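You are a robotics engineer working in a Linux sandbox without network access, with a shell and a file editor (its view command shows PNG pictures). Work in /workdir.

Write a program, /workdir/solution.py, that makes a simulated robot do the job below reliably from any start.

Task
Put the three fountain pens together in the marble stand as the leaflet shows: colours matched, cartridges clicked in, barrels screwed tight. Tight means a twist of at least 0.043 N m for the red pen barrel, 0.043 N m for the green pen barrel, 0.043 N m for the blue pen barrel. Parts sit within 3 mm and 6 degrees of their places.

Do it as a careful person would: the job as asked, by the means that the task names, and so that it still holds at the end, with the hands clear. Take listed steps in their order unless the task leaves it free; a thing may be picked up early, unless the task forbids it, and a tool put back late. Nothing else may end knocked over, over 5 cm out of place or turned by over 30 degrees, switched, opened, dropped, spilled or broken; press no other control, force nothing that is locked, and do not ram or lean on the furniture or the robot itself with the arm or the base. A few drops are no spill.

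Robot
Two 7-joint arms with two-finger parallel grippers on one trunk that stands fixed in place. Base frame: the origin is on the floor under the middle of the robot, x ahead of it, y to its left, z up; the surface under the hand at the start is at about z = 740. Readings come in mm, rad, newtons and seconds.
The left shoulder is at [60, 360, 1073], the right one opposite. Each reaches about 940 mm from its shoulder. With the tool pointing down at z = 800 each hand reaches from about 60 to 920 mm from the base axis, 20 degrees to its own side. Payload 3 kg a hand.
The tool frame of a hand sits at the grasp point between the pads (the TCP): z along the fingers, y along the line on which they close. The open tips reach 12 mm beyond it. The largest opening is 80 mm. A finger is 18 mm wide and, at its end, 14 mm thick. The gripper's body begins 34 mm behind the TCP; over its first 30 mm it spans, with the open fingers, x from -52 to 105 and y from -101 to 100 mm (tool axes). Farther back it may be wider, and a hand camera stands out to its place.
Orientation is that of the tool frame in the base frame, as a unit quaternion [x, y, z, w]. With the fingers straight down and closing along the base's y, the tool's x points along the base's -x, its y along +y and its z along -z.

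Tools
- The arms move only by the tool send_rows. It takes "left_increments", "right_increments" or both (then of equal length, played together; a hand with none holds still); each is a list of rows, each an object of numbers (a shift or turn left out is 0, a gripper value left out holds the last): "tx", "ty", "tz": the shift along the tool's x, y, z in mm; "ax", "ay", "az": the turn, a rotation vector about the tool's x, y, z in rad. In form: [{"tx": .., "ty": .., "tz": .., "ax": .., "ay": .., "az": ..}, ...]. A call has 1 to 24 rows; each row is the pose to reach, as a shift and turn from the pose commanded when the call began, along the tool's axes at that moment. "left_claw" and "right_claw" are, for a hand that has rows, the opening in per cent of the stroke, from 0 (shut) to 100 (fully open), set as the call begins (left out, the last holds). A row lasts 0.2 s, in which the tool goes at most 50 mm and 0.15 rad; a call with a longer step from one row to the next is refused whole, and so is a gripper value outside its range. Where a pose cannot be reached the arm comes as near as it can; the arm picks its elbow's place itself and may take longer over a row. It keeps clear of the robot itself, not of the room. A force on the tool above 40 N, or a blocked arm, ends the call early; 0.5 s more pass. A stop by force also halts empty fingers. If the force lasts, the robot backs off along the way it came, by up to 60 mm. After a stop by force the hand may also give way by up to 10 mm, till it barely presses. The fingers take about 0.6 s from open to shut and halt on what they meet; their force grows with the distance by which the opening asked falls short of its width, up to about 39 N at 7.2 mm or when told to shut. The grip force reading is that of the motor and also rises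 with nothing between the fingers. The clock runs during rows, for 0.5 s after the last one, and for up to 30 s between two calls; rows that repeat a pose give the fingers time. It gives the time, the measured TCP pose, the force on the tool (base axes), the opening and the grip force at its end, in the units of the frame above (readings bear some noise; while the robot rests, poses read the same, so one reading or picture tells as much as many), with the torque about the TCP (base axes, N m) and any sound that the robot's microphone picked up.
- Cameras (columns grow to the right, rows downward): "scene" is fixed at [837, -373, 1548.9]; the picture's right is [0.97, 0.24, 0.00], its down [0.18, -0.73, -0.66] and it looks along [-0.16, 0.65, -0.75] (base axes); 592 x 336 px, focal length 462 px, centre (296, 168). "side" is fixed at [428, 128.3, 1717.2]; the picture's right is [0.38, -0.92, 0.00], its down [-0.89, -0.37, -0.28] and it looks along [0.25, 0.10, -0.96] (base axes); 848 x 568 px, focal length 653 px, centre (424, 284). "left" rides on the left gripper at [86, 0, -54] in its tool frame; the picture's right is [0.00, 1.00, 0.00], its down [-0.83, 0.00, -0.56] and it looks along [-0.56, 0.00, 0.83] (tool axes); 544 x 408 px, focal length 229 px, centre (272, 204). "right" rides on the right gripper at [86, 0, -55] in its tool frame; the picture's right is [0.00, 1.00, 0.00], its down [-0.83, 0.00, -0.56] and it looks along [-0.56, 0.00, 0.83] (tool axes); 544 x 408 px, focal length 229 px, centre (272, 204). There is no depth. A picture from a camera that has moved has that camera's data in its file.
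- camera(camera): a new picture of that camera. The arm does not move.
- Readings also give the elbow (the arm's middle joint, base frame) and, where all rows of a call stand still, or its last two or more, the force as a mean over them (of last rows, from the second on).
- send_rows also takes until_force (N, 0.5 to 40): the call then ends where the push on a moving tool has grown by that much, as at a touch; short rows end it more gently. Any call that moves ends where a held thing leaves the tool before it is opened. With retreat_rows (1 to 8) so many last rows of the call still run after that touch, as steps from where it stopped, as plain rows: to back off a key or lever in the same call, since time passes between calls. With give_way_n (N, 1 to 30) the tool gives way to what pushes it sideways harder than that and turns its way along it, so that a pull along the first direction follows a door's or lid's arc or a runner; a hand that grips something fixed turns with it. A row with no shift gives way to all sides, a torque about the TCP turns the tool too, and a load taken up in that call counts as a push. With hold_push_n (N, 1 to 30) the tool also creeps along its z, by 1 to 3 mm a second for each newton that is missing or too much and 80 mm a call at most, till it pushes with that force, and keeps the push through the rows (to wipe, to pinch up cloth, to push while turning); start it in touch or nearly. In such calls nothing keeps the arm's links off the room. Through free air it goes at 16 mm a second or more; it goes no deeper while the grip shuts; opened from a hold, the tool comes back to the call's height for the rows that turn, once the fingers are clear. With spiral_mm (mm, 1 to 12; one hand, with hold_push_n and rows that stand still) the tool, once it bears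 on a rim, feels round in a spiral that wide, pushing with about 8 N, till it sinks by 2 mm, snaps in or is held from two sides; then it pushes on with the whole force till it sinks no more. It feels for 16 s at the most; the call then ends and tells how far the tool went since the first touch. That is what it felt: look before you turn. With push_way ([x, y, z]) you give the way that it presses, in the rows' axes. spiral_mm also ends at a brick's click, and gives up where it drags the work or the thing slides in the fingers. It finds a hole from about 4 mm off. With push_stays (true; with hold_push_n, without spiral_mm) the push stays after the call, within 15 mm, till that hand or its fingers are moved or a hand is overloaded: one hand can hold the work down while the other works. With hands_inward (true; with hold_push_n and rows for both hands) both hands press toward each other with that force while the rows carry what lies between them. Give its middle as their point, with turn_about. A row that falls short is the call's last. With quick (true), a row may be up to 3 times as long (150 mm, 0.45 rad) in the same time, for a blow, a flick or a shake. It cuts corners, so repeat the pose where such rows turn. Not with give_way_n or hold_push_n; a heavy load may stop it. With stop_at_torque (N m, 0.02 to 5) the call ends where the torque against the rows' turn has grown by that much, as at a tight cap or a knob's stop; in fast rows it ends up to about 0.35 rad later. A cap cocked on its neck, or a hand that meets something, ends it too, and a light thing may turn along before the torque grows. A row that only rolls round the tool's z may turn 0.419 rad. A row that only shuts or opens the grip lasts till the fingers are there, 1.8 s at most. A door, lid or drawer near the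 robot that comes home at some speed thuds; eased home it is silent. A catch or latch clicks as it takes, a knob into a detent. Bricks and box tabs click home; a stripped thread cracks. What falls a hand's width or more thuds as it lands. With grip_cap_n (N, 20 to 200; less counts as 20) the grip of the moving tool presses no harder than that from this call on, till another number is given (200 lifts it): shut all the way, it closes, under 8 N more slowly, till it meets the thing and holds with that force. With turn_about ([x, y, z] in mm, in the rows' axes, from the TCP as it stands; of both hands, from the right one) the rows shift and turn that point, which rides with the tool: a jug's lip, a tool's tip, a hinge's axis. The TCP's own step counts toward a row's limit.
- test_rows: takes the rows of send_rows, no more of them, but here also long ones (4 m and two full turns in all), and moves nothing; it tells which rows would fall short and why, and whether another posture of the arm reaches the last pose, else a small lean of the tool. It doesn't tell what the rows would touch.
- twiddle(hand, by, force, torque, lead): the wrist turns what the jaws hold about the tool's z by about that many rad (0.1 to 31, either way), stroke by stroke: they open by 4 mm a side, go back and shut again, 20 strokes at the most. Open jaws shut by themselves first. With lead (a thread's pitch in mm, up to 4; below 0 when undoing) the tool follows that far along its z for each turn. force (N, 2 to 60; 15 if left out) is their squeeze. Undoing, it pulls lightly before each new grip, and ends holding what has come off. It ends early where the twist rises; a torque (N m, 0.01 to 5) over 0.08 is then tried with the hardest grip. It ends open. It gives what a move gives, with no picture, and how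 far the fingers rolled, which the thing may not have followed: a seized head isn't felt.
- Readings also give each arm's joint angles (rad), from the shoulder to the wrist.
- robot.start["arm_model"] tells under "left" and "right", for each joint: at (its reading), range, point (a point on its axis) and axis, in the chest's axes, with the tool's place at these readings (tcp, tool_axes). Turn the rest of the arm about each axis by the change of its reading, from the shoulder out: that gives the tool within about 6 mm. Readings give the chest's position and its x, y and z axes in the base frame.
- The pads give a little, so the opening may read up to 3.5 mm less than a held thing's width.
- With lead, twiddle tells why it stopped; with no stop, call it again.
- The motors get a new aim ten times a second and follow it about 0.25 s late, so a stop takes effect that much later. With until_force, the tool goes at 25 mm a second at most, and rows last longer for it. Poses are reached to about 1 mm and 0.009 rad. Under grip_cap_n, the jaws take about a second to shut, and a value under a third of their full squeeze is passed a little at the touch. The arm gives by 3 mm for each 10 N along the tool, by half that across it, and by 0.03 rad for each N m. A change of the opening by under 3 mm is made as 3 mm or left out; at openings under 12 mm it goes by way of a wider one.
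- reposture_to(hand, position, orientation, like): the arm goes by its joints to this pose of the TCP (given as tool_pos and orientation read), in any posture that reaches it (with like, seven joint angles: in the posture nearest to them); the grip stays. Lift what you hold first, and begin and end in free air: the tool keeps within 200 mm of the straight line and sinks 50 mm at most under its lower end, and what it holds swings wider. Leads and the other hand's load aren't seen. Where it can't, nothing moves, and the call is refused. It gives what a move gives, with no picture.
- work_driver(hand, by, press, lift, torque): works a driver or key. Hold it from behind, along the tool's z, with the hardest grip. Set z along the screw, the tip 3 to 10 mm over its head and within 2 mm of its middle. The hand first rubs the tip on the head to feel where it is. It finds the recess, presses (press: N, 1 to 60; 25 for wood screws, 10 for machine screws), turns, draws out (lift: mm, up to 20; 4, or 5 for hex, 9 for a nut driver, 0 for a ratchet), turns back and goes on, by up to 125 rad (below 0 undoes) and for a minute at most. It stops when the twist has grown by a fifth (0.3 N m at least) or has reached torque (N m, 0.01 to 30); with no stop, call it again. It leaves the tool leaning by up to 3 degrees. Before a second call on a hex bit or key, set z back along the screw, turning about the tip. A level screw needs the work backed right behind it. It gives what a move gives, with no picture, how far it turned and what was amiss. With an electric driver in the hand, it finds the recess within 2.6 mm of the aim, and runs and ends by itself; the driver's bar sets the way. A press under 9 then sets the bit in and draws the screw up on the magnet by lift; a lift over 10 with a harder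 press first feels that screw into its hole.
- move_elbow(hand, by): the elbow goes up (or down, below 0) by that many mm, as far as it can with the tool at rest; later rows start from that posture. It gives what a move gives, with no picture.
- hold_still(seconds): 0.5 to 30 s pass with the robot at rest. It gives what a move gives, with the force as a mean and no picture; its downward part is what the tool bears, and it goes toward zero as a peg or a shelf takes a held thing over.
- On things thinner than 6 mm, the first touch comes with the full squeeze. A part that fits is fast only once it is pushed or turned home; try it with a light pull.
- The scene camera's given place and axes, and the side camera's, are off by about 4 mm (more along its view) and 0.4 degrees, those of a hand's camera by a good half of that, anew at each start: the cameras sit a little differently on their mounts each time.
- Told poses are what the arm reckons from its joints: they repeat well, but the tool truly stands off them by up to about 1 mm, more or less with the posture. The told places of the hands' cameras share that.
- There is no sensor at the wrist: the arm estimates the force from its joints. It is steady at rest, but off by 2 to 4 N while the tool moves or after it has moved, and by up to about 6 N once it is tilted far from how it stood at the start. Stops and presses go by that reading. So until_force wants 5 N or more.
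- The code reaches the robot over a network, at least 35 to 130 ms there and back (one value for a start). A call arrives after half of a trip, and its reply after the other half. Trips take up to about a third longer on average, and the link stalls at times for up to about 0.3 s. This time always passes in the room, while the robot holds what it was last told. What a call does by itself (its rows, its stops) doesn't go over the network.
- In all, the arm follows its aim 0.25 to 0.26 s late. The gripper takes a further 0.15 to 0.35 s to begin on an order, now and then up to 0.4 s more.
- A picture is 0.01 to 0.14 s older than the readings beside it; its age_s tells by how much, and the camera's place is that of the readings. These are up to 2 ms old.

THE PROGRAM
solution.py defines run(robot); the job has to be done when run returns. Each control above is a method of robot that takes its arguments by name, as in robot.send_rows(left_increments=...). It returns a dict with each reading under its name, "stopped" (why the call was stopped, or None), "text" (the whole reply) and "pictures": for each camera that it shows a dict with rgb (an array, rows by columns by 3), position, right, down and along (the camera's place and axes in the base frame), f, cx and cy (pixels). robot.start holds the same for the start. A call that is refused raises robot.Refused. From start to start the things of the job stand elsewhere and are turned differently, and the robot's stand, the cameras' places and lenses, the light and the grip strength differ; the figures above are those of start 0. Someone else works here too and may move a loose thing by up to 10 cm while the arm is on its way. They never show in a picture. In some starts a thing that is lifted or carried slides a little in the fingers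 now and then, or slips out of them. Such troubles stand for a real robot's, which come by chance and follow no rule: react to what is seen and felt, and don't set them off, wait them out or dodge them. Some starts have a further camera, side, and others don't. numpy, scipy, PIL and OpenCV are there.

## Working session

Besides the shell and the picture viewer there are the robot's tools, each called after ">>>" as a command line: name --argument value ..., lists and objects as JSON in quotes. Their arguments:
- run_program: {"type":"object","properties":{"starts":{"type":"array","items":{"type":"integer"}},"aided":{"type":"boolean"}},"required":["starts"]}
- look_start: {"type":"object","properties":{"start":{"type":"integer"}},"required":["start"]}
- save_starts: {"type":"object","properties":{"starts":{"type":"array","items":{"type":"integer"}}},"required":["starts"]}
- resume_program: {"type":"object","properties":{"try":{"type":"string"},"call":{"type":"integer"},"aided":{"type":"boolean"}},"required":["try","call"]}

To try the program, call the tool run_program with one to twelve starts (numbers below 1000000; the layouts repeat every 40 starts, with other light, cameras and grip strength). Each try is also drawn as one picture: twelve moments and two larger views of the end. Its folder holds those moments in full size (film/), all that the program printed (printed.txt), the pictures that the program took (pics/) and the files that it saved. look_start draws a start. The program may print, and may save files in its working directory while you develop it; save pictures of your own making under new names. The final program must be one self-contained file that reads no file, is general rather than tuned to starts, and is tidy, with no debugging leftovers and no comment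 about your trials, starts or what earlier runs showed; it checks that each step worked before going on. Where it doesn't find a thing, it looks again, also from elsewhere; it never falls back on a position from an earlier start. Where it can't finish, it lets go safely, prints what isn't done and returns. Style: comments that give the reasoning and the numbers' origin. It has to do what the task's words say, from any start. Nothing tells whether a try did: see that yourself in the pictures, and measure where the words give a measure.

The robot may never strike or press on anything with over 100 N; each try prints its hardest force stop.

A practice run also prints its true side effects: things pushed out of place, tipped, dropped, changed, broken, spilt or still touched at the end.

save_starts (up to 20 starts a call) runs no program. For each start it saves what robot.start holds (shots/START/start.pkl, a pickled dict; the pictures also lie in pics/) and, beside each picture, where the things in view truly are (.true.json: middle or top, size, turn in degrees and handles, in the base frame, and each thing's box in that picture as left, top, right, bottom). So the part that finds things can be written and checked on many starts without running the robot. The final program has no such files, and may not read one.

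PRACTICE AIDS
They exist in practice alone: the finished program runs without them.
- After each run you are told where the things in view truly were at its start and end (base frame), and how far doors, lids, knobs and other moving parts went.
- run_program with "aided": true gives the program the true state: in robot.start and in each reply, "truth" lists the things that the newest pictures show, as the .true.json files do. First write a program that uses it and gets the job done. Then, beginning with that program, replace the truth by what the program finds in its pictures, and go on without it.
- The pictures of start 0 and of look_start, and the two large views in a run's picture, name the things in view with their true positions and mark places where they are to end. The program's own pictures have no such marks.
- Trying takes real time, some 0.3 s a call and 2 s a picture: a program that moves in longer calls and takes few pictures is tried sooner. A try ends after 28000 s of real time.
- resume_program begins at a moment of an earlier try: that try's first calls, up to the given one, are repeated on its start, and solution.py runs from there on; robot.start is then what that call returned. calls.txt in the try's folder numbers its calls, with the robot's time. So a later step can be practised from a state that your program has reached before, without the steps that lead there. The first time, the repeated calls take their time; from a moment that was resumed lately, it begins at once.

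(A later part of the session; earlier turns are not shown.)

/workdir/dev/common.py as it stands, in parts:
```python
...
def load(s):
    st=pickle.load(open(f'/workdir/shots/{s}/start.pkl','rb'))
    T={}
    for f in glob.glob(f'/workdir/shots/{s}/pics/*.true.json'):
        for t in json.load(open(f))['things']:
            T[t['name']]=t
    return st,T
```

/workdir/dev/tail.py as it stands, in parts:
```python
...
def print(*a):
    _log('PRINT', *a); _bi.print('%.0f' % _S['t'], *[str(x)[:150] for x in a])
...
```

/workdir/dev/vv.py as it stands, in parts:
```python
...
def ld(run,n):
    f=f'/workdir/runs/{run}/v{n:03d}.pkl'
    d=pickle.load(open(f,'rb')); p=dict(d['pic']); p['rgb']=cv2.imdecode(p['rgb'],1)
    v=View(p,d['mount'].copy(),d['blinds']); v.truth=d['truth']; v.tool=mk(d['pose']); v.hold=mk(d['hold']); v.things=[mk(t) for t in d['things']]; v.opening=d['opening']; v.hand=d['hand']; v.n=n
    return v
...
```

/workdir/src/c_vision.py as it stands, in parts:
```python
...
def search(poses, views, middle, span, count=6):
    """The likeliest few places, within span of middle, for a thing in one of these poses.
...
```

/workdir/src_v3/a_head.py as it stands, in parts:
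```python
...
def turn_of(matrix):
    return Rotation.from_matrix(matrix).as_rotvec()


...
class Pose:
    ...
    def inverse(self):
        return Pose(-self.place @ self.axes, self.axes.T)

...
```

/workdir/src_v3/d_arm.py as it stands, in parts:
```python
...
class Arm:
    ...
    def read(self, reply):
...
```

```bash
cd /workdir/dev; cat > cal3.py <<'E'
from vv import *
import re
for run in ('020_start0','020_start7'):
    L=open(f'/workdir/runs/{run}/log.txt').read().split('\n'); out=[]
    for i,l in enumerate(L):
        m=re.search(r'look (\w+) v(\d+)',l)
        if m and int(m.group(2))<16:
            v=ld(run,int(m.group(2))); c=v.tool.inverse()@v.told
            print(run,v.n,v.hand[0],c.place,turn_of(c.axes)*57.3,' '.join([x for x in L[:i] if ' send' in x or ' repo' in x][-1].split()[2:6])[:22])
E
python3 cal3.py | head -22; python3 - <<'E'
import pickle
d=pickle.load(open('/workdir/runs/020_start0/v003.pkl','rb'))
print({k:v for k,v in d['pic'].items() if k!='rgb'}, d['pose'])
E
```

```text
020_start0 1 l [ 85.04   0.79 -54.77] [-26.76 -26.82  87.13] l repo [] [
020_start0 2 l [ 84.5    0.32 -54.85] [-26.86 -26.84  87.22] l repo [] [
020_start0 3 l [ 86.6    1.03 -54.97] [-26.78 -26.82  86.99] l repo [] [
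020_start0 4 l [ 86.5    0.42 -54.5 ] [-26.83 -26.81  87.03] l repo [] [747.9
020_start0 5 l [ 85.05   0.55 -55.17] [-26.73 -26.74  87.09] l repo [] [747.5
020_start0 6 l [ 84.83  -0.3  -55.08] [-26.78 -26.79  87.08] l repo [] [748.
020_start0 7 l [ 84.81   0.5  -55.35] [-26.84 -26.8   87.14] l repo [] [740.3
020_start0 8 l [ 85.03   0.5  -54.85] [-26.84 -26.79  87.07] l send [4, 8.0]
020_start0 9 l [ 84.22   0.04 -54.75] [-26.81 -26.75  87.16] l repo [] [803.6
020_start0 10 l [ 84.84   0.05 -54.37] [-26.8  -26.76  87.14] l send [3, 8.0]
020_start0 11 l [ 84.51   0.49 -54.69] [-26.73 -26.85  87.09] l send [2] [802.5
020_start0 12 l [ 85.12   0.84 -54.35] [-26.75 -26.73  87.1 ] l repo [] [755.5
020_start0 13 l [ 85.03   0.78 -54.76] [-26.77 -26.81  87.12] l send [4, 8.0]
020_start0 14 l [ 86.78  -0.66 -54.02] [-26.76 -26.9   86.96] l repo [] [797.2
020_start0 15 l [ 86.56   0.07 -54.71] [-26.77 -26.83  87.06] l send [3, 8.0]
020_start7 1 r [ 85.13  -0.62 -54.07] [-26.82 -26.73  87.09] r repo [] [
020_start7 2 r [ 85.45  -0.71 -53.9 ] [-26.79 -26.67  87.14] r repo [] [
020_start7 3 r [ 85.01   0.24 -54.07] [-26.73 -26.8   87.11] r repo [] [
020_start7 4 r [ 84.81   0.15 -53.6 ] [-26.69 -26.92  87.02] r repo [] [
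020_start7 5 r [ 84.8   -0.35 -54.  ] [-26.7  -26.85  87.01] r repo [] [
020_start7 6 r [ 85.61  -0.85 -54.03] [-26.92 -26.61  87.09] r repo [] [
020_start7 7 r [ 84.97  -0.02 -54.2 ] [-26.76 -26.75  87.04] r repo [] [808.
{'position': array([ 661.6,  223.6, 1065.9]), 'right': array([ 0.9639,  0.2663, -0.0036]), 'down': array([ 0.2222, -0.7967,  0.5621]), 'along': array([ 0.1468, -0.5426, -0.8271]), 'f': 229.3, 'cx': 272.0, 'cy': 204.0, 'age_s': 0.052} {'place': array([ 683.4,  139.8, 1010.9]), 'axes': array([[-2.64984293e-01,  9.64248651e-01, -2.80406660e-03],
       [ 9.64252654e-01,  2.64984293e-01, -3.78278791e-04],
       [ 3.78278791e-04, -2.80406660e-03, -9.99995997e-01]])}
```

```bash
cd /workdir; wc -l src/*; cat src/a_head.py src/b_kit.py
```

```text
  106 src/a_head.py
  100 src/b_kit.py
  271 src/c_vision.py
  248 src/d_arm.py
  305 src/e_scene.py
  457 src/f_job.py
 1487 total
"""Assembles three fountain pens in their marble stand, in the leaflet's order.

All lengths are mm, angles rad, forces N, in the robot's base frame unless said otherwise.
"""
import copy
import itertools
import re

import cv2
import numpy as np
from scipy.spatial.transform import Rotation

X, Y, UP = np.eye(3)
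DEGREE = np.pi / 180
TABLE = 740.0                       # height of the work surface, from the task


class Trouble(Exception):
    """A step did not work out; the text says what was seen or felt."""


# ---------------------------------------------------------------------------------------------
# Geometry

def turn(vector):
    return Rotation.from_rotvec(vector).as_matrix()


def turn_of(matrix):
    return Rotation.from_matrix(matrix).as_rotvec()


def norm(v):
    return float(np.linalg.norm(v))


def unit(v):
    return v / np.linalg.norm(v, axis=-1, keepdims=True)


def level(v):
    return v * [1, 1, 0]


def bearing(v):
    return np.arctan2(v[1], v[0])


def frame(z, x):
    """The axes with this z, and with x as near to the given one as can be."""
    z = unit(np.asarray(z, float))
    x = unit(x - z * (z @ x))
    return np.array([x, np.cross(z, x), z]).T


class Pose:
    """A place and three axes (the columns). a @ b is b, given in a's axes, in the outer ones."""

    def __init__(self, place, axes):
        self.place, self.axes = np.array(place, float), np.array(axes, float)

    def __matmul__(self, other):
        return other.put(self.carry(other.place), self.axes @ other.axes)

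    def put(self, place, axes):
        twin = copy.copy(self)
        twin.place, twin.axes = place, axes
        return twin

    def shifted(self, shift):
        return self.put(self.place + shift, self.axes)

    def inverse(self):
        return Pose(-self.place @ self.axes, self.axes.T)

    def carry(self, points):
        return self.place + points @ self.axes.T

    def local(self, points):
        return (points - self.place) @ self.axes

    @property
    def axis(self):
        return self.axes[:, 2]

    def at(self, along):
        return self.place + along * self.axis


def upright(place, spin=0.0):
    return Pose(place, turn(spin * UP))


class Hull:
    """The convex outline, seen from above, of some places: how far they reach in 24 directions."""
    WAYS = turn(np.outer(np.arange(24) * np.pi / 12, UP)) @ X

    def __init__(self, places):
        reach = np.asarray(places) @ self.WAYS.T
        self.bounds = reach.max(0)
        self.middle = self.bounds @ self.WAYS / 12

    def excess(self, points):
        return (points @ self.WAYS.T - self.bounds).max(-1)


# ---------------------------------------------------------------------------------------------
# The kit. Every part is round, so it is given by its radius along its axis. The axis runs from
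# the nib's end to the barrel's, and 0 is the part's middle.

COLOURS = ('red', 'green', 'blue')              # the sockets' order along the stand's x
KINDS = ('section', 'cartridge', 'barrel')      # the leaflet's order
HALF_LENGTH = {'section': 31.0, 'cartridge': 30.0, 'barrel': 44.0}
RADIUS = {'section': 7.5, 'cartridge': 3.5, 'barrel': 7.5}
# The coloured stretch of each part, as (place on the axis, radius). Only this is looked for:
# gold, black and white change too much with the light and with what lies behind them.
PAINT = {
    'section': [(-11.0, 5.05), (5.0, 5.9), (5.0, 7.7), (17.0, 7.7)],
    'cartridge': [(-23.0, 3.55), (30.0, 3.55), (30.0, 0.0)],
    'barrel': [(-42.0, 7.35), (15.0, 7.25), (31.0, 6.7), (44.0, 5.2)],
    'ring': [(0.0, 16.7), (1.0, 16.7), (8.0, 0.0)],
}
SOCKET_PITCH = 68.0
RING_HEIGHT = TABLE + 22.5          # the coloured rings lie on the marble
RIM_HEIGHT = TABLE + 62.0           # top of the brass sockets
RACK_HEIGHT = TABLE + 21.0          # cartridges stand 16 deep in it, barrels on pegs on it
# Height of each part's middle as it is laid out, and when it has been set into its pen.
LAID_OUT = {'section': TABLE + 21.3, 'cartridge': RACK_HEIGHT + 14.0, 'barrel': RACK_HEIGHT + 44.0}
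SEATED = {'section': RIM_HEIGHT - 5.0, 'cartridge': RIM_HEIGHT + 44.0, 'barrel': RIM_HEIGHT + 61.0}
THREAD_TURNS, THREAD_PITCH = 4.0, 0.75          # from resting on the thread to the barrel's stop


class Thing(Pose):
    """A part or the stand: its middle, its axes (z is its own axis) and its coloured shapes."""

    def __init__(self, kind, colour, place, axes, sunk=0.0, pivot=0.0):
        super().__init__(place, axes)
        self.kind, self.colour = kind, colour
        self.sunk = sunk            # so much of its lower end is hidden in a hole
        self.pivot = pivot          # the place on its axis that it would tilt about
        self.fallen = False         # then its height and tilt are not known beforehand

    def __str__(self):
        return f'{self.colour} {self.kind}' if self.colour else self.kind

    @property
    def name(self):
        return self.kind, self.colour

    @property
    def stands(self):
        return self.axis[2] > 0.9

    def moved(self, step):
        """A copy that is shifted by step[:3] and turned by step[3:], along its own axes."""
        axes = self.axes @ turn(step[3:])
        return self.put(self.carry(step[:3] + self.pivot * UP) - self.pivot * axes[:, 2], axes)

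    def shapes(self):
        """(colour, offset, profile) of each coloured shape."""
        if self.kind == 'stand':
            return [(c, X * SOCKET_PITCH * (i - 1), PAINT['ring']) for i, c in enumerate(COLOURS)]
        low = self.sunk - HALF_LENGTH[self.kind]
        profile = PAINT[self.kind]
        first = max(i for i, (s, _) in enumerate(profile) if i == 0 or s <= low)
        start = (max(low, profile[first][0]), profile[first][1])
        return [(self.colour, np.zeros(3), [start] + profile[first + 1:])]

    def balls(self):
        """Rows of (x, y, z, radius) that fill the thing, for keeping clear of it."""
        if self.kind == 'stand':    # a slab of 200 by 60 with three tubes of 16 across
            local = [(x, y, 0, 0) for x in range(-100, 101, 10) for y in range(-30, 31, 10)]
            local += [(SOCKET_PITCH * i, 0, RIM_HEIGHT - RING_HEIGHT - z, 8)
                      for i in (-1, 0, 1) for z in range(7, 40, 6)]
        else:
            radius = RADIUS[self.kind]
            end = HALF_LENGTH[self.kind] - radius
            local = [(0, 0, s, radius) for s in np.linspace(-end, end, 13)]
            if self.kind == 'section':      # only its step is that thick
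                local = [(0, 0, s, radius if 8 < s < 16 else 4.0 + 2.0 * (s > -12)) for s in range(-27, 26, 4)]
        local = np.array(local, float)
        return np.column_stack([self.carry(local[:, :3]), local[:, 3]])


def laid_out(kind, colour, spin=0.0):
    """A part as it lies in the tray or stands in the rack, yet without its place on the table."""
    if kind == 'section':
        return Thing(kind, colour, LAID_OUT[kind] * UP, frame(turn(spin * UP) @ X, UP))
    sunk = max(RACK_HEIGHT - LAID_OUT[kind] + HALF_LENGTH[kind], 0.0)
    return Thing(kind, colour, LAID_OUT[kind] * UP, np.eye(3), sunk)


def fallen(kind, colour, support, spin):
    """A part that lies on something of that height, yet without its place on the table."""
    part = Thing(kind, colour, (support + RADIUS[kind]) * UP, frame(turn(spin * UP) @ X, UP))
    part.fallen = True
    return part


def seated(stand, kind, colour):
    """A part in its pen. The section is loose in its socket, so the pen tilts about the rim."""
    socket = stand.carry(X * SOCKET_PITCH * (COLOURS.index(colour) - 1))
    sunk = {'section': 36.0, 'cartridge': 12.0, 'barrel': 0.0}[kind]
    return Thing(kind, colour, level(socket) + SEATED[kind] * UP, np.eye(3), sunk, RIM_HEIGHT - SEATED[kind])
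```

```bash
cd /workdir; cat src/c_vision.py
```

```text
# ---------------------------------------------------------------------------------------------
# Seeing

FIXED = 1e-6                        # leeway of a number that is not to be fitted
# A hand camera's error, from the task: about 2.3 mm, more of it along the view, and 0.25 degrees.
MOUNT_LEEWAY = np.array([1.6, 1.6, 3.2, 0.004, 0.004, 0.004])


def sample(image, pixels):
    """The image's values at these points (pixel i has its middle at i + 0.5), 0 outside it."""
    flat = (pixels.reshape(-1, 2) - 0.5).astype(np.float32)
    rows = -(-len(flat) // 1024)    # cv2.remap takes maps of under 32768 a side
    grid = np.resize(flat, (rows, 1024, 2))
    values = cv2.remap(image, grid, None, cv2.INTER_LINEAR)
    return values.reshape(rows * 1024, -1)[:len(flat)].reshape(pixels.shape[:-1] + image.shape[2:])


class View:
    """One picture. mount is the camera's shift and turn off its told pose, in its own axes;
    it is shared by all pictures of that camera, so a calibration corrects earlier ones too.
    blinds holds the corners of boxes that block the sight."""

    def __init__(self, picture, mount, blinds=()):
        self.mount = mount
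        self.told = Pose(picture['position'], np.transpose([picture[k] for k in ('right', 'down', 'along')]))
        self.focal = picture['f']
        self.centre = np.array([picture['cx'], picture['cy']])
        self.rgb = np.asarray(picture['rgb'], np.float32)
        # Ratios of the channels don't depend on brightness. Table, wood, marble and brass all
        # lie near ln(R/G) + ln(B/G) = 0 with R >= G >= B; each tint runs from 0 at that band's
        # edge to 1 at the paint's own ratio. Adding 8 grey levels quiets the grain in the dark.
        log = np.log(cv2.GaussianBlur(self.rgb, (0, 0), 0.6) + 8.0)
        r, b = log[..., 0] - log[..., 1], log[..., 2] - log[..., 1]
        self.tint = {'red': np.clip((np.minimum(r + b, r) - 0.22) / 0.4, 0, 1),
                     'green': np.clip(np.minimum(-r, -b) / 0.35, 0, 1),
                     'blue': np.clip((np.minimum(b, b - r) - 0.02) / 0.3, 0, 1),
                     'black': -log[..., 1]}
        self.free = np.pad(np.ones(np.subtract(r.shape, 8), np.float32), 4)
        for corners in blinds:
            cv2.fillConvexPoly(self.free, cv2.convexHull(self.project(corners).astype(np.int32)), 0)

    def pose(self, step=np.zeros(6)):
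        mount = self.mount + step
        return self.told @ Pose(mount[:3], turn(mount[3:]))

    def project(self, points, step=np.zeros(6)):
        local = self.pose(step).local(points)
        return self.centre + self.focal * local[..., :2] / np.maximum(local[..., 2:], 1e-3)

    def shows(self, pixels):
        return sample(self.free, pixels) > 0.99


def outline(profile, eye, spacing, sunk=False):
    """Points on the edge of a round coloured shape seen from eye, both in the shape's axes, and
    beside each point one a little along the edge and one a little inside the colour."""
    across = max(np.hypot(eye[0], eye[1]), 1e-6)

    def point(s, r, phi):
        phi = phi + bearing(eye)
        return np.stack(np.broadcast_arrays(r * np.cos(phi), r * np.sin(phi), s), -1)

    # Each band of the surface faces the eye within an angle +-seen around the eye's bearing.
    bands = list(zip(profile, profile[1:]))
    seen = [np.arccos(np.clip((r0 * (s1 - s0) + (r1 - r0) * (eye[2] - s0))
                              / max(across * (s1 - s0), 1e-9), -1, 1))
            for (s0, r0), (s1, r1) in bands]
    edge, along, inside = [], [], []
    for i, ((s0, r0), (s1, r1)) in enumerate(bands):
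        if 0 < seen[i] < np.pi:     # the band's two flanks
            count = max(2, int((s1 - s0) / spacing))
            t = (np.arange(count) + 0.5) / count
            for phi in (seen[i], -seen[i]):
                s, r = s0 + t * (s1 - s0), r0 + t * (r1 - r0)
                edge.append(point(s, r, phi))
                along.append(point(s + 0.01 * (s1 - s0), r + 0.01 * (r1 - r0), phi))
                inside.append(point(s, r, 0.7 * phi))
    for i, (s, r) in enumerate(profile):    # the arcs where a band in sight meets one that isn't
        below, above = ([0.0] + seen)[i], (seen + [0.0])[i]
        low, high = sorted((below, above))
        count = int(r * (high - low) / spacing + 0.5)
        # The colour goes on beyond a step, and beyond a lower end that is seen from below or in a hole.
        step = sum(s == other for other, radius in profile if radius) > 1 or (i == 0 and (sunk or eye[2] < s))
        if count and not step:
            s_in, r_in = profile[i - 1 if below > above else i + 1]
            for side in (1, -1):
                phi = side * (low + (high - low) * (np.arange(count) + 0.5) / count)
                edge.append(point(s, r, phi))
                along.append(point(s, r, phi + 0.02))
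                inside.append(point(s + 0.05 * (s_in - s), r + 0.05 * (r_in - r), phi))
    if not edge:
        return np.zeros((3, 0, 3))
    return np.array([np.concatenate(part) for part in (edge, along, inside)])


def outlines(thing, eye, spacing):
    """(colour, outline) of each of the thing's shapes. eye and the outlines are in its axes."""
    return [(colour, outline(profile, eye - offset, spacing, thing.sunk > 0) + offset)
            for colour, offset, profile in thing.shapes()]


class Pads(Pose):
    """The black rubber pads of a hand. They lie as near to its camera as a held part does."""
    # A pad's corners as the camera sees them, in tool axes with y counted from the pad's face.
    CORNERS = np.array([(9.6, 1.5, 8.9), (9.6, 9.0, 8.9), (9.6, 9.0, -5.0), (-9.6, 9.0, -5.0), (-9.6, 1.5, -5.0)])

    def __init__(self, tool, opening):
        super().__init__(tool.place, tool.axes)
        self.opening = opening

    def outlines(self):
        starts, ends = self.CORNERS[:-1] + self.opening / 2 * Y, self.CORNERS[1:] + self.opening / 2 * Y
        shares = np.linspace(0.2, 0.8, 10)[:, None, None]
        edge = starts + shares * (ends - starts)
        points = np.array([edge, edge + 0.01 * (ends - starts), 0.9 * edge + 0.1 * starts.mean(0)])
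        return [('black', points.reshape(3, -1, 3) * [1, side, 1]) for side in (1, -1)]

    def camera_shift(self, views):
        """Roughly how far the camera sits off its place: the shift that makes the pads darkest
        inside their outline and lightest around it."""
        edge, _, inside = self.carry(np.concatenate([points for _, points in self.outlines()], axis=1))
        shifts = np.array(list(itertools.product(np.arange(-4, 4.1, 0.5), repeat=3))) * MOUNT_LEEWAY[:3]
        inner, outer = (views[0].project(points - (shifts @ views[0].pose().axes.T)[:, None])
                        for points in (inside, 2 * edge - inside))
        black = np.mean([view.tint['black'] for view in views], axis=0)
        return shifts[np.argmax((sample(black, inner) - sample(black, outer)).sum(1))]


class Edges:
    """Where a view shows the edge of a thing's colour, searched across the expected outline."""

    def __init__(self, thing, view, reach):
        self.view = view
        eye = thing.local(view.pose().place)
        spacing = max(1.0, 1.5 * norm(eye) / view.focal)
        offsets = np.arange(-reach - 2.0, reach + 2.1, 0.5)
        points, normals, found, self.expected = [], [], [], 0
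        for colour, local in thing.outlines() if isinstance(thing, Pads) else outlines(thing, eye, spacing):
            if not local.size:
                continue
            edge, along, inside = view.project(thing.carry(local))
            keep = view.shows(edge) & (np.abs(along - edge).sum(1) > 1e-6)
            if not keep.any():
                continue
            self.expected += keep.sum()
            edge, tangent = edge[keep], unit((along - edge)[keep])
            normal = tangent[:, ::-1] * [1, -1]
            normal *= np.where(((edge - inside[keep]) * normal).sum(1) < 0, -1, 1)[:, None]
            # The colour ends where the tint drops most, the nearer place winning a tie.
            tint = sample(view.tint[colour], edge[:, None] + offsets[:, None] * normal[:, None])
            drop = tint[:, :-8] - tint[:, 8:]
            steep = tint[:, 3:-5] - tint[:, 5:-3]
            best = np.argmax(drop + steep - 0.3 * np.abs(offsets[4:-4]) / reach, axis=1)
            good = drop[np.arange(len(best)), best] > 0.3
            rough = edge + offsets[4:-4][best, None] * normal
            # The tint's edge shifts with the background's brightness. The half-way mix of the
            # two sides' colours doesn't, and the sum of the mix across the edge gives its place.
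            cut = sample(view.rgb, rough[:, None] + np.linspace(-2.5, 2.5, 11)[:, None] * normal[:, None])
            inner, outer = cut[:, :2].mean(1), cut[:, -2:].mean(1)
            contrast = inner - outer
            mix = ((cut - outer[:, None]) * contrast[:, None]).sum(2) / ((contrast ** 2).sum(1)[:, None] + 1)
            shift = 0.5 * np.clip(mix[:, 2:-2], 0, 1).sum(1) - 1.75
            points.append(local[0][keep][good])
            normals.append(normal[good])
            found.append((rough + shift[:, None] * normal)[good])
        self.points, self.normals, self.found = (
            np.concatenate(a) if a else np.zeros((0, n))
            for a, n in ((points, 3), (normals, 2), (found, 2)))

    def misses(self, thing, camera_step=np.zeros(6)):
        """How many pixels the thing's outline lies outside each edge that was found."""
        pixels = self.view.project(thing.carry(self.points), camera_step)
        return ((pixels - self.found) * self.normals).sum(1)


def agreement(thing, views):
    """The share of the thing's outline that the views show within a pixel of where it should be."""
    edges = [Edges(thing, view, 2.0) for view in views]
    hits = sum((np.abs(e.misses(thing)) < 1.0).sum() for e in edges)
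    return hits / max(sum(e.expected for e in edges), 20)


def fit(thing, leeway, views, reaches=(7.0, 4.0, 2.0, 2.0), marks=()):
    """Moves the thing till its outline lies on the edges in the views. The leeway holds the likely
    error of each of the six numbers of Thing.moved. marks are pairs of Pads and a view of them;
    with them, the mount of the views' camera is fitted as well."""
    leeway = np.concatenate([leeway, MOUNT_LEEWAY])
    step = np.concatenate([np.zeros(6), views[0].mount])
    free = np.arange(12 if marks else 6)
    nudges = np.diag(([0.05] * 3 + [5e-4] * 3) * 2)[free]

    def misses(nudge):
        now = thing.moved(step[:6] + nudge[:6])
        return np.concatenate([e.misses(now, nudge[6:]) for e in edges]
                              + [e.misses(pads, nudge[6:]) for pads, e in fixed])

    for reach in reaches:
        edges = [Edges(thing.moved(step[:6]), view, reach) for view in views]
        fixed = [(pads, Edges(pads, view, reach)) for pads, view in marks]
        for _ in range(3):
            miss = misses(np.zeros(12))
            slope = np.array([(misses(nudge) - miss) / nudge.sum() for nudge in nudges])
            # Cauchy weights shed hidden and wrong edges. Neighbouring edge points err alike,
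            # so each counts as if it were off by 1.5 pixels.
            weighted = slope / (1 + (miss / (0.3 * reach)) ** 2) / 1.5 ** 2
            prior = np.diag(leeway[free] ** -2.0)
            change = np.zeros(12)
            change[free] = -np.linalg.solve(prior + weighted @ slope.T, prior @ step[free] + weighted @ miss)
            step += change
            views[0].mount += change[6:]
    return thing.moved(step[:6])


def likeness(thing, places, views):
    """For each of the places: how much more the thing's colour shows inside its outline than
    beside it if it stood there. It is the mean over the views that show the place, of which
    there must be two if there are two views."""
    scores, shown = [], []
    for view in views:
        inner, outer = [], []
        for colour, offset, profile in thing.shapes():
            middles = places + thing.axes @ offset
            (s0, r0), (s1, _) = profile[0], profile[-1]
            if thing.kind == 'stand':
                around = np.array([turn(UP * a)[:, 0] for a in np.arange(8) * np.pi / 4])
                inside, beside = (middles[:, None] + r * around for r in (r0 - 3.0, r0 + 5.0))
            else:
                along = np.array([*np.linspace(s0 + 2, s1 - 2, 6), s0 - 9, s1 + 9])
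                core = middles[:, None] + along[:, None] * thing.axis
                aside = unit(np.cross(thing.axis, core - view.pose().place) + 1e-9)
                front = core + r0 * np.cross(thing.axis, aside)
                inside, ends = front[:, :6], np.stack([front[:, 6], core[:, 7]], axis=1)
                aside = aside[:, :6] * (RADIUS[thing.kind] + 3.0)
                beside = np.concatenate([core[:, :6] + aside, core[:, :6] - aside, ends, ends], axis=1)
            inner.append(sample(view.tint[colour], view.project(inside)).mean(1))
            outer.append(sample(view.tint[colour], view.project(beside)).mean(1))
        scores.append(np.mean(inner, 0) - np.mean(outer, 0) - np.std(inner, 0))
        shown.append(view.shows(view.project(places)))
    count = np.sum(shown, axis=0)
    return np.sum(np.multiply(scores, shown), axis=0) / np.maximum(count, 1) * (count >= min(2, len(views)))


def search(poses, views, middle, span, count=6):
    """The likeliest few places, within span of middle, for a thing in one of these poses.
    Each pose is a Thing at the right height. Drawings on the leaflet fall away where there
    are two views, as they don't lie at that height in both."""
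    steps = np.arange(-span, span, 2.5)
    grid = np.stack(np.meshgrid(steps + middle[0], steps + middle[1], [0.0]), -1).reshape(-1, 3)
    colour, _, profile = poses[0].shapes()[len(poses[0].shapes()) // 2]
    near = [cv2.dilate(view.tint[colour], np.ones((15, 15) if poses[0].kind == 'stand' else (3, 3)))
            for view in views]
    core = (profile[0][0] + profile[-1][0]) / 2
    found, spots = [], {}
    for pose in poses:
        height = round(pose.at(core)[2], 1)
        if height not in spots:     # only where the middle of its colour falls on that colour
            hits = sum(sample(image, view.project(grid + height * UP)) > 0.5
                       for image, view in zip(near, views))
            spots[height] = grid[hits >= min(2, len(views))] + height * UP
        if len(spots[height]):
            places = spots[height] - core * pose.axis
            score = likeness(pose, places, views)
            found += [(score[i], pose, places[i]) for i in np.argsort(-score)[:40] if score[i] > 0.2]
    best = []
    for score, pose, place in sorted(found, key=lambda item: -item[0]):
        if len(best) < count and all(norm(place - b.place) > 8 or pose.axis @ b.axis < 0 for b in best):
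            best.append(pose.put(place, pose.axes))
    return best
```

```bash
cd /workdir; cat src/d_arm.py
```

```text
# ---------------------------------------------------------------------------------------------
# The arms

PAD = 3.4                           # the pads' middle lies so far beyond the TCP
TIP = 12.0                          # and their ends so far
EMPTY = 3.0                         # the thinnest part is 7 wide, and the pads give by up to 3.5
ROW_KEYS = ('tx', 'ty', 'tz', 'ax', 'ay', 'az')
ROW_SHIFT, ROW_TURN = 40.0, 0.145   # just under what send_rows allows a row
TOUCH = 8.0                         # above the 2 to 6 N by which the force reading may be off


def hand_boxes(opening):
    """The hand as boxes (low corner, high corner) in tool axes. The first five are in sight of
    its camera."""
    boxes = []
    for side in (1, -1):
        inner = side * opening / 2
        boxes += [[(-9, inner, -10), (9, inner + side * 14, TIP)],          # finger's end
                  [(-10.5, inner, -34), (10.5, inner + side * 27, -10)]]    # finger's root
    boxes += [[(-22, -101, -50), (22, 101, -34)], [(-32, -101, -100), (32, 101, -50)],  # body
              [(-52, -15, -85), (-28, 15, -47)], [(30, -17, -100), (115, 17, -45)],     # plug, camera
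              [(-45, -45, -290), (45, 45, -100)]]                                       # wrist
    return np.sort(np.array(boxes, float), axis=1)


def corners(boxes):
    return np.array([list(itertools.product(*box.T)) for box in boxes])


def clearance(pose, opening, balls):
    """The narrowest gap between a hand at this pose and the balls."""
    boxes = hand_boxes(opening)
    points = pose.local(balls[:, :3])[:, None]
    outside = np.maximum(np.maximum(boxes[:, 0] - points, points - boxes[:, 1]), 0)
    return np.min(np.linalg.norm(outside, axis=2) - balls[:, 3:], initial=1000.0)


def grasp(along, pitch, spin=0.0, depth=PAD):
    """The tool's pose in a part's axes, with the pads at that place on its axis. At pitch 0 the
    hand comes over the part's upper end; at 90 degrees it comes from the side, along the part's
    x turned by spin, with its camera toward the nib's end."""
    axes = turn(spin * UP) @ np.diag([-1.0, 1.0, -1.0]) @ turn(-pitch * Y)
    return Pose(along * UP - depth * axes[:, 2], axes)


class Arm:
    """One arm with its hand and camera."""

    def __init__(self, robot, hand):
        self.robot, self.hand = robot, hand
        model = robot.start['arm_model'][hand]
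        chest = Pose(robot.start['chest position'], np.transpose(robot.start['chest axes']))
        self.zero, self.limits = np.array(model['at']), np.array(model['range']).T
        self.points = chest.carry(np.array(model['point']))
        self.directions = unit(np.array(model['axis']) @ chest.axes.T)
        tool = np.transpose(model['tool_axes'])
        self.tool = chest @ Pose(model['tcp'], frame(tool[:, 2], tool[:, 0]))
        self.shoulder = self.points[1]
        self.side = np.sign(self.shoulder[1])
        self.mount = np.zeros(6)
        self.calibrated = False
        self.hold = None            # the part in the fingers, in tool axes
        self.room = None            # a Hull of the places that are known to be free
        self.clicked = False
        self.read(robot.start)
        self.aim = self.pose        # the commanded pose, which rows are reckoned from

    def __str__(self):
        return f'{self.hand} hand'

    def read(self, reply):
        axes = Rotation.from_quat(reply[f'{self.hand}_orientation']).as_matrix()
        self.pose = Pose(reply[f'{self.hand}_tool_pos'], axes)
        self.joints = np.array(reply[f'{self.hand}_joint angles'])
        self.force = np.array(reply[f'{self.hand}_force'])
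        self.opening = reply[f'{self.hand}_grip_width']
        self.stopped = reply['stopped']
        self.clicked |= bool(re.search('heard:.*(snap|click)', reply['text']))

    def call(self, control, goal, **arguments):
        try:
            self.read(getattr(self.robot, control)(**arguments))
        except self.robot.Refused as refusal:
            raise Trouble(f'the {self} could not move: {refusal}') from None
        # A free move ends within about 1 mm of its goal, off by a new amount each time.
        self.aim = self.pose if self.stopped or norm(goal.place - self.pose.place) > 1.5 else goal
        if self.hold and self.opening < EMPTY:
            part, self.hold = self.hold, None
            raise Trouble(f'the {part} has slipped out of the {self}')

    def outward(self, place):
        return unit(level(place - self.shoulder))

    # Kinematics

    def forward(self, joints):
        """For rows of joint angles: the TCP's place and axes, and each joint's point and axis."""
        axes, shift = np.tile(np.eye(3), (len(joints), 1, 1)), np.zeros((len(joints), 3))
        points, directions = [], []
        for i in range(7):
            points.append(axes @ self.points[i] + shift)
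            directions.append(axes @ self.directions[i])
            spin = turn(directions[i] * (joints[:, i:i + 1] - self.zero[i]))
            axes = spin @ axes
            shift = np.einsum('nij,nj->ni', spin, shift - points[i]) + points[i]
        return (axes @ self.tool.place + shift, axes @ self.tool.axes,
                np.stack(points, 1), np.stack(directions, 1))

    def postures(self, poses, guess=None):
        """Joint angles for each pose, and what each posture costs: infinite where the pose is out
        of reach, and rising as the elbow straightens, a joint nears its stop or the arm juts out."""
        places, axes = np.array([p.place for p in poses]), np.array([p.axes for p in poses])
        if guess is not None:
            return self.solve(places, axes, guess)
        guess = np.tile([0.0, 0.3, 0.0, 1.8, 0.0, 1.0, 0.0], (len(poses), 1))   # elbow up
        guess[:, 0] = bearing((places - self.shoulder).T) * self.directions[0, 2]
        rest = Rotation.from_matrix(self.forward(guess)[1].transpose(0, 2, 1) @ axes).as_quat()
        roll = 2 * np.arctan2(rest[:, 2], rest[:, 3]) * np.sign(self.directions[6] @ self.tool.axis)
        middle = self.limits[:, 6].mean()
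        roll = (roll - middle + np.pi) % (2 * np.pi) - np.pi
        guess[:, 6] = middle + roll
        joints, costs = self.solve(places, axes, guess)
        # The hand can't roll all the way round. Near the gap, the other way round may be better.
        again = np.flatnonzero(np.abs(roll) > 2.2)
        if len(again):
            guess[:, 6] -= 2 * np.pi * np.sign(roll)
            other, cost = self.solve(places[again], axes[again], guess[again])
            better = cost < costs[again]
            joints[again[better]], costs[again[better]] = other[better], cost[better]
        return joints, costs

    def solve(self, places, axes, guess):
        joints = np.array(guess, float)
        easy = self.limits + [[0.5], [-0.5]]
        easy[0, 3] = 1.2            # the elbow is straight at 0.47
        for step in range(50):
            # The spare freedom keeps the joints in their easy ranges, and else tips the elbow toward
            # the other arm, away from any side wall. The way to do that flips as the elbow passes
            # over the shoulder, at -0.25 of the second joint.
            wish = np.clip(joints, *easy) - joints
            wish[:, 2] = np.clip(-0.25 - joints[:, 1], -0.2, 0.2) - joints[:, 2]
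            weight = (wish != 0) * np.array([2, 2, 0.5, 6, 2, 2, 2]) * 1000 * (step < 40)
            place, now, points, directions = self.forward(joints)
            miss = np.hstack([places - place, 200 * turn_of(axes @ now.transpose(0, 2, 1))])
            error = np.linalg.norm(miss, axis=1)
            slope = np.concatenate([np.cross(directions, place[:, None] - points), 200 * directions], 2)
            matrix = slope @ slope.transpose(0, 2, 1) + np.eye(7) * (weight + 10 + 3 * error[:, None])[:, None]
            pull = np.einsum('nij,nj->ni', slope, miss) + weight * wish
            change = np.linalg.solve(matrix, pull[..., None])[..., 0]
            joints += change * 0.3 / np.maximum(np.abs(change).max(1, keepdims=True), 0.3)
            joints[:, 3] = np.maximum(joints[:, 3], 0.6)
        room = np.minimum(joints - self.limits[0], self.limits[1] - joints).min(1)
        # At an elbow angle of 0.8 the arm has 10 mm left, more than the model is off by.
        cost = 10 * np.maximum(1.2 - joints[:, 3], 0) + 10 * np.maximum(0.35 - room, 0)
        # Walls and the leaflet aren't looked for. Being flat, they lie outside the hull of free
        # places, and a wall about 100 beyond it at the nearest. Elbow and wrist are 150 thick.
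        hand = np.einsum('nij,kj->nki', axes, corners(hand_boxes(0.0)[4:]).reshape(-1, 3)) + places[:, None]
        out = np.maximum(self.room.excess(hand).max(1), self.room.excess(points[:, (3, 5)]).max(1) + 75)
        cost += np.maximum(out - 55, 0) / 25 + np.maximum(out - 85, 0) / 2
        return joints, np.where((error < 1) & (room > 0.12) & (joints[:, 3] > 0.8), cost, np.inf)

    # Moves

    def follow(self, poses, **options):
        """Sends the poses as rows, in as many calls as it takes. True if nothing stopped it."""
        for first in range(0, len(poses), 24):
            batch = poses[first:first + 24]
            steps = [self.aim.inverse() @ pose for pose in batch]
            rows = [dict(zip(ROW_KEYS, map(float, [*s.place, *turn_of(s.axes)]))) for s in steps]
            self.call('send_rows', batch[-1], **{f'{self.hand}_increments': rows}, **options)
            if self.stopped:
                return False
        return True

    def route(self, *legs):
        """Poses along straight legs, each given as (goal, longest step)."""
        poses = [self.aim]
        for goal, step in legs:
            start = poses[-1]
            shift, spin = goal.place - start.place, turn_of(goal.axes @ start.axes.T)
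            count = int(max(norm(shift) / step, norm(spin) / ROW_TURN)) + 1
            poses += [Pose(start.place + t * shift, turn(t * spin) @ start.axes)
                      for t in np.arange(1, count + 1) / count]
        return poses[1:]

    def move(self, goal, step=ROW_SHIFT):
        if not self.follow(self.route((goal, step))):
            raise Trouble(f'the {self} was stopped: {self.stopped}')

    def feel(self, *legs):
        """Goes along the legs till it touches something. Returns the way left to the last goal."""
        self.follow(self.route(*legs), until_force=TOUCH)
        return norm(legs[-1][0].place - self.pose.place)

    def push(self, poses, force, **options):
        """Follows the poses while it presses straight down with that force."""
        self.follow(poses, hold_push_n=force, push_way=(-UP @ self.aim.axes).tolist(), **options)

    def ease(self, force):
        """Takes a push off again: under it, the commanded pose lies 0.6 mm a newton lower."""
        self.follow([self.aim.shifted(0.55 * force * UP)])

    def grip(self, opening, lift=0.0):
        self.follow([self.aim.shifted(lift * UP)], **{f'{self.hand}_claw': opening / 0.8})

    def reposture(self, goal, joints):
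        self.call('reposture_to', goal, hand=self.hand, position=goal.place.tolist(), like=joints.tolist(),
                  orientation=Rotation.from_matrix(goal.axes).as_quat().tolist())
        if self.stopped:
            raise Trouble(f'the {self} was stopped: {self.stopped}')

    def lowest(self, pose):
        """The height of the lowest point of the hand and of what it holds, at that pose."""
        low = pose.carry(corners(hand_boxes(30.0)))[..., 2].min()
        if self.hold:
            balls = (pose @ self.hold).balls()
            low = min(low, (balls[:, 2] - balls[:, 3]).min())
        return low

    def above(self, pose, floor):
        return pose.shifted(max(floor - self.lowest(pose), 0) * UP)

    def travel(self, goal, floor, back=130.0):
        """Goes to a pose in free air, staying above the floor. It goes by its joints, as rows let
        the elbow wander, and in stretches short enough to keep the point that far back from the
        TCP near a straight line. With the hand's middle, neither of its ends swings wide."""
        (last,), (cost,) = self.postures([goal])
        if np.isinf(cost):
            raise Trouble(f'the {self} cannot reach {goal.place.round()}')
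        if self.lowest(self.pose) < floor - 5:
            self.move(self.above(self.aim, floor))
        start, shift = self.pose.at(-back), goal.at(-back) - self.pose.at(-back)
        change = last - self.joints
        count = int(max(norm(shift) / 220, np.abs(change[:6]).max() / 0.9, abs(change[6]) / 1.6,
                        norm(goal.axis - self.pose.axis) / 0.5)) + 1
        shares = np.arange(1, count + 1) / count
        blend = self.joints + shares[:, None] * change
        poses = [self.above(Pose(start + t * shift + back * axes[:, 2], axes), floor + 15)  # the way sags
                 for t, axes in zip(shares[:-1], self.forward(blend)[1])] + [goal]
        for pose, joints, cost in zip(poses, *self.postures(poses, blend)):
            if np.isfinite(cost) or pose is goal:
                self.reposture(pose, last if pose is goal else joints)

    def look(self):
        picture = self.robot.camera(camera=self.hand)['pictures'][self.hand]
        return View(picture, self.mount, self.pose.carry(corners(hand_boxes(self.opening)[:5])))
```

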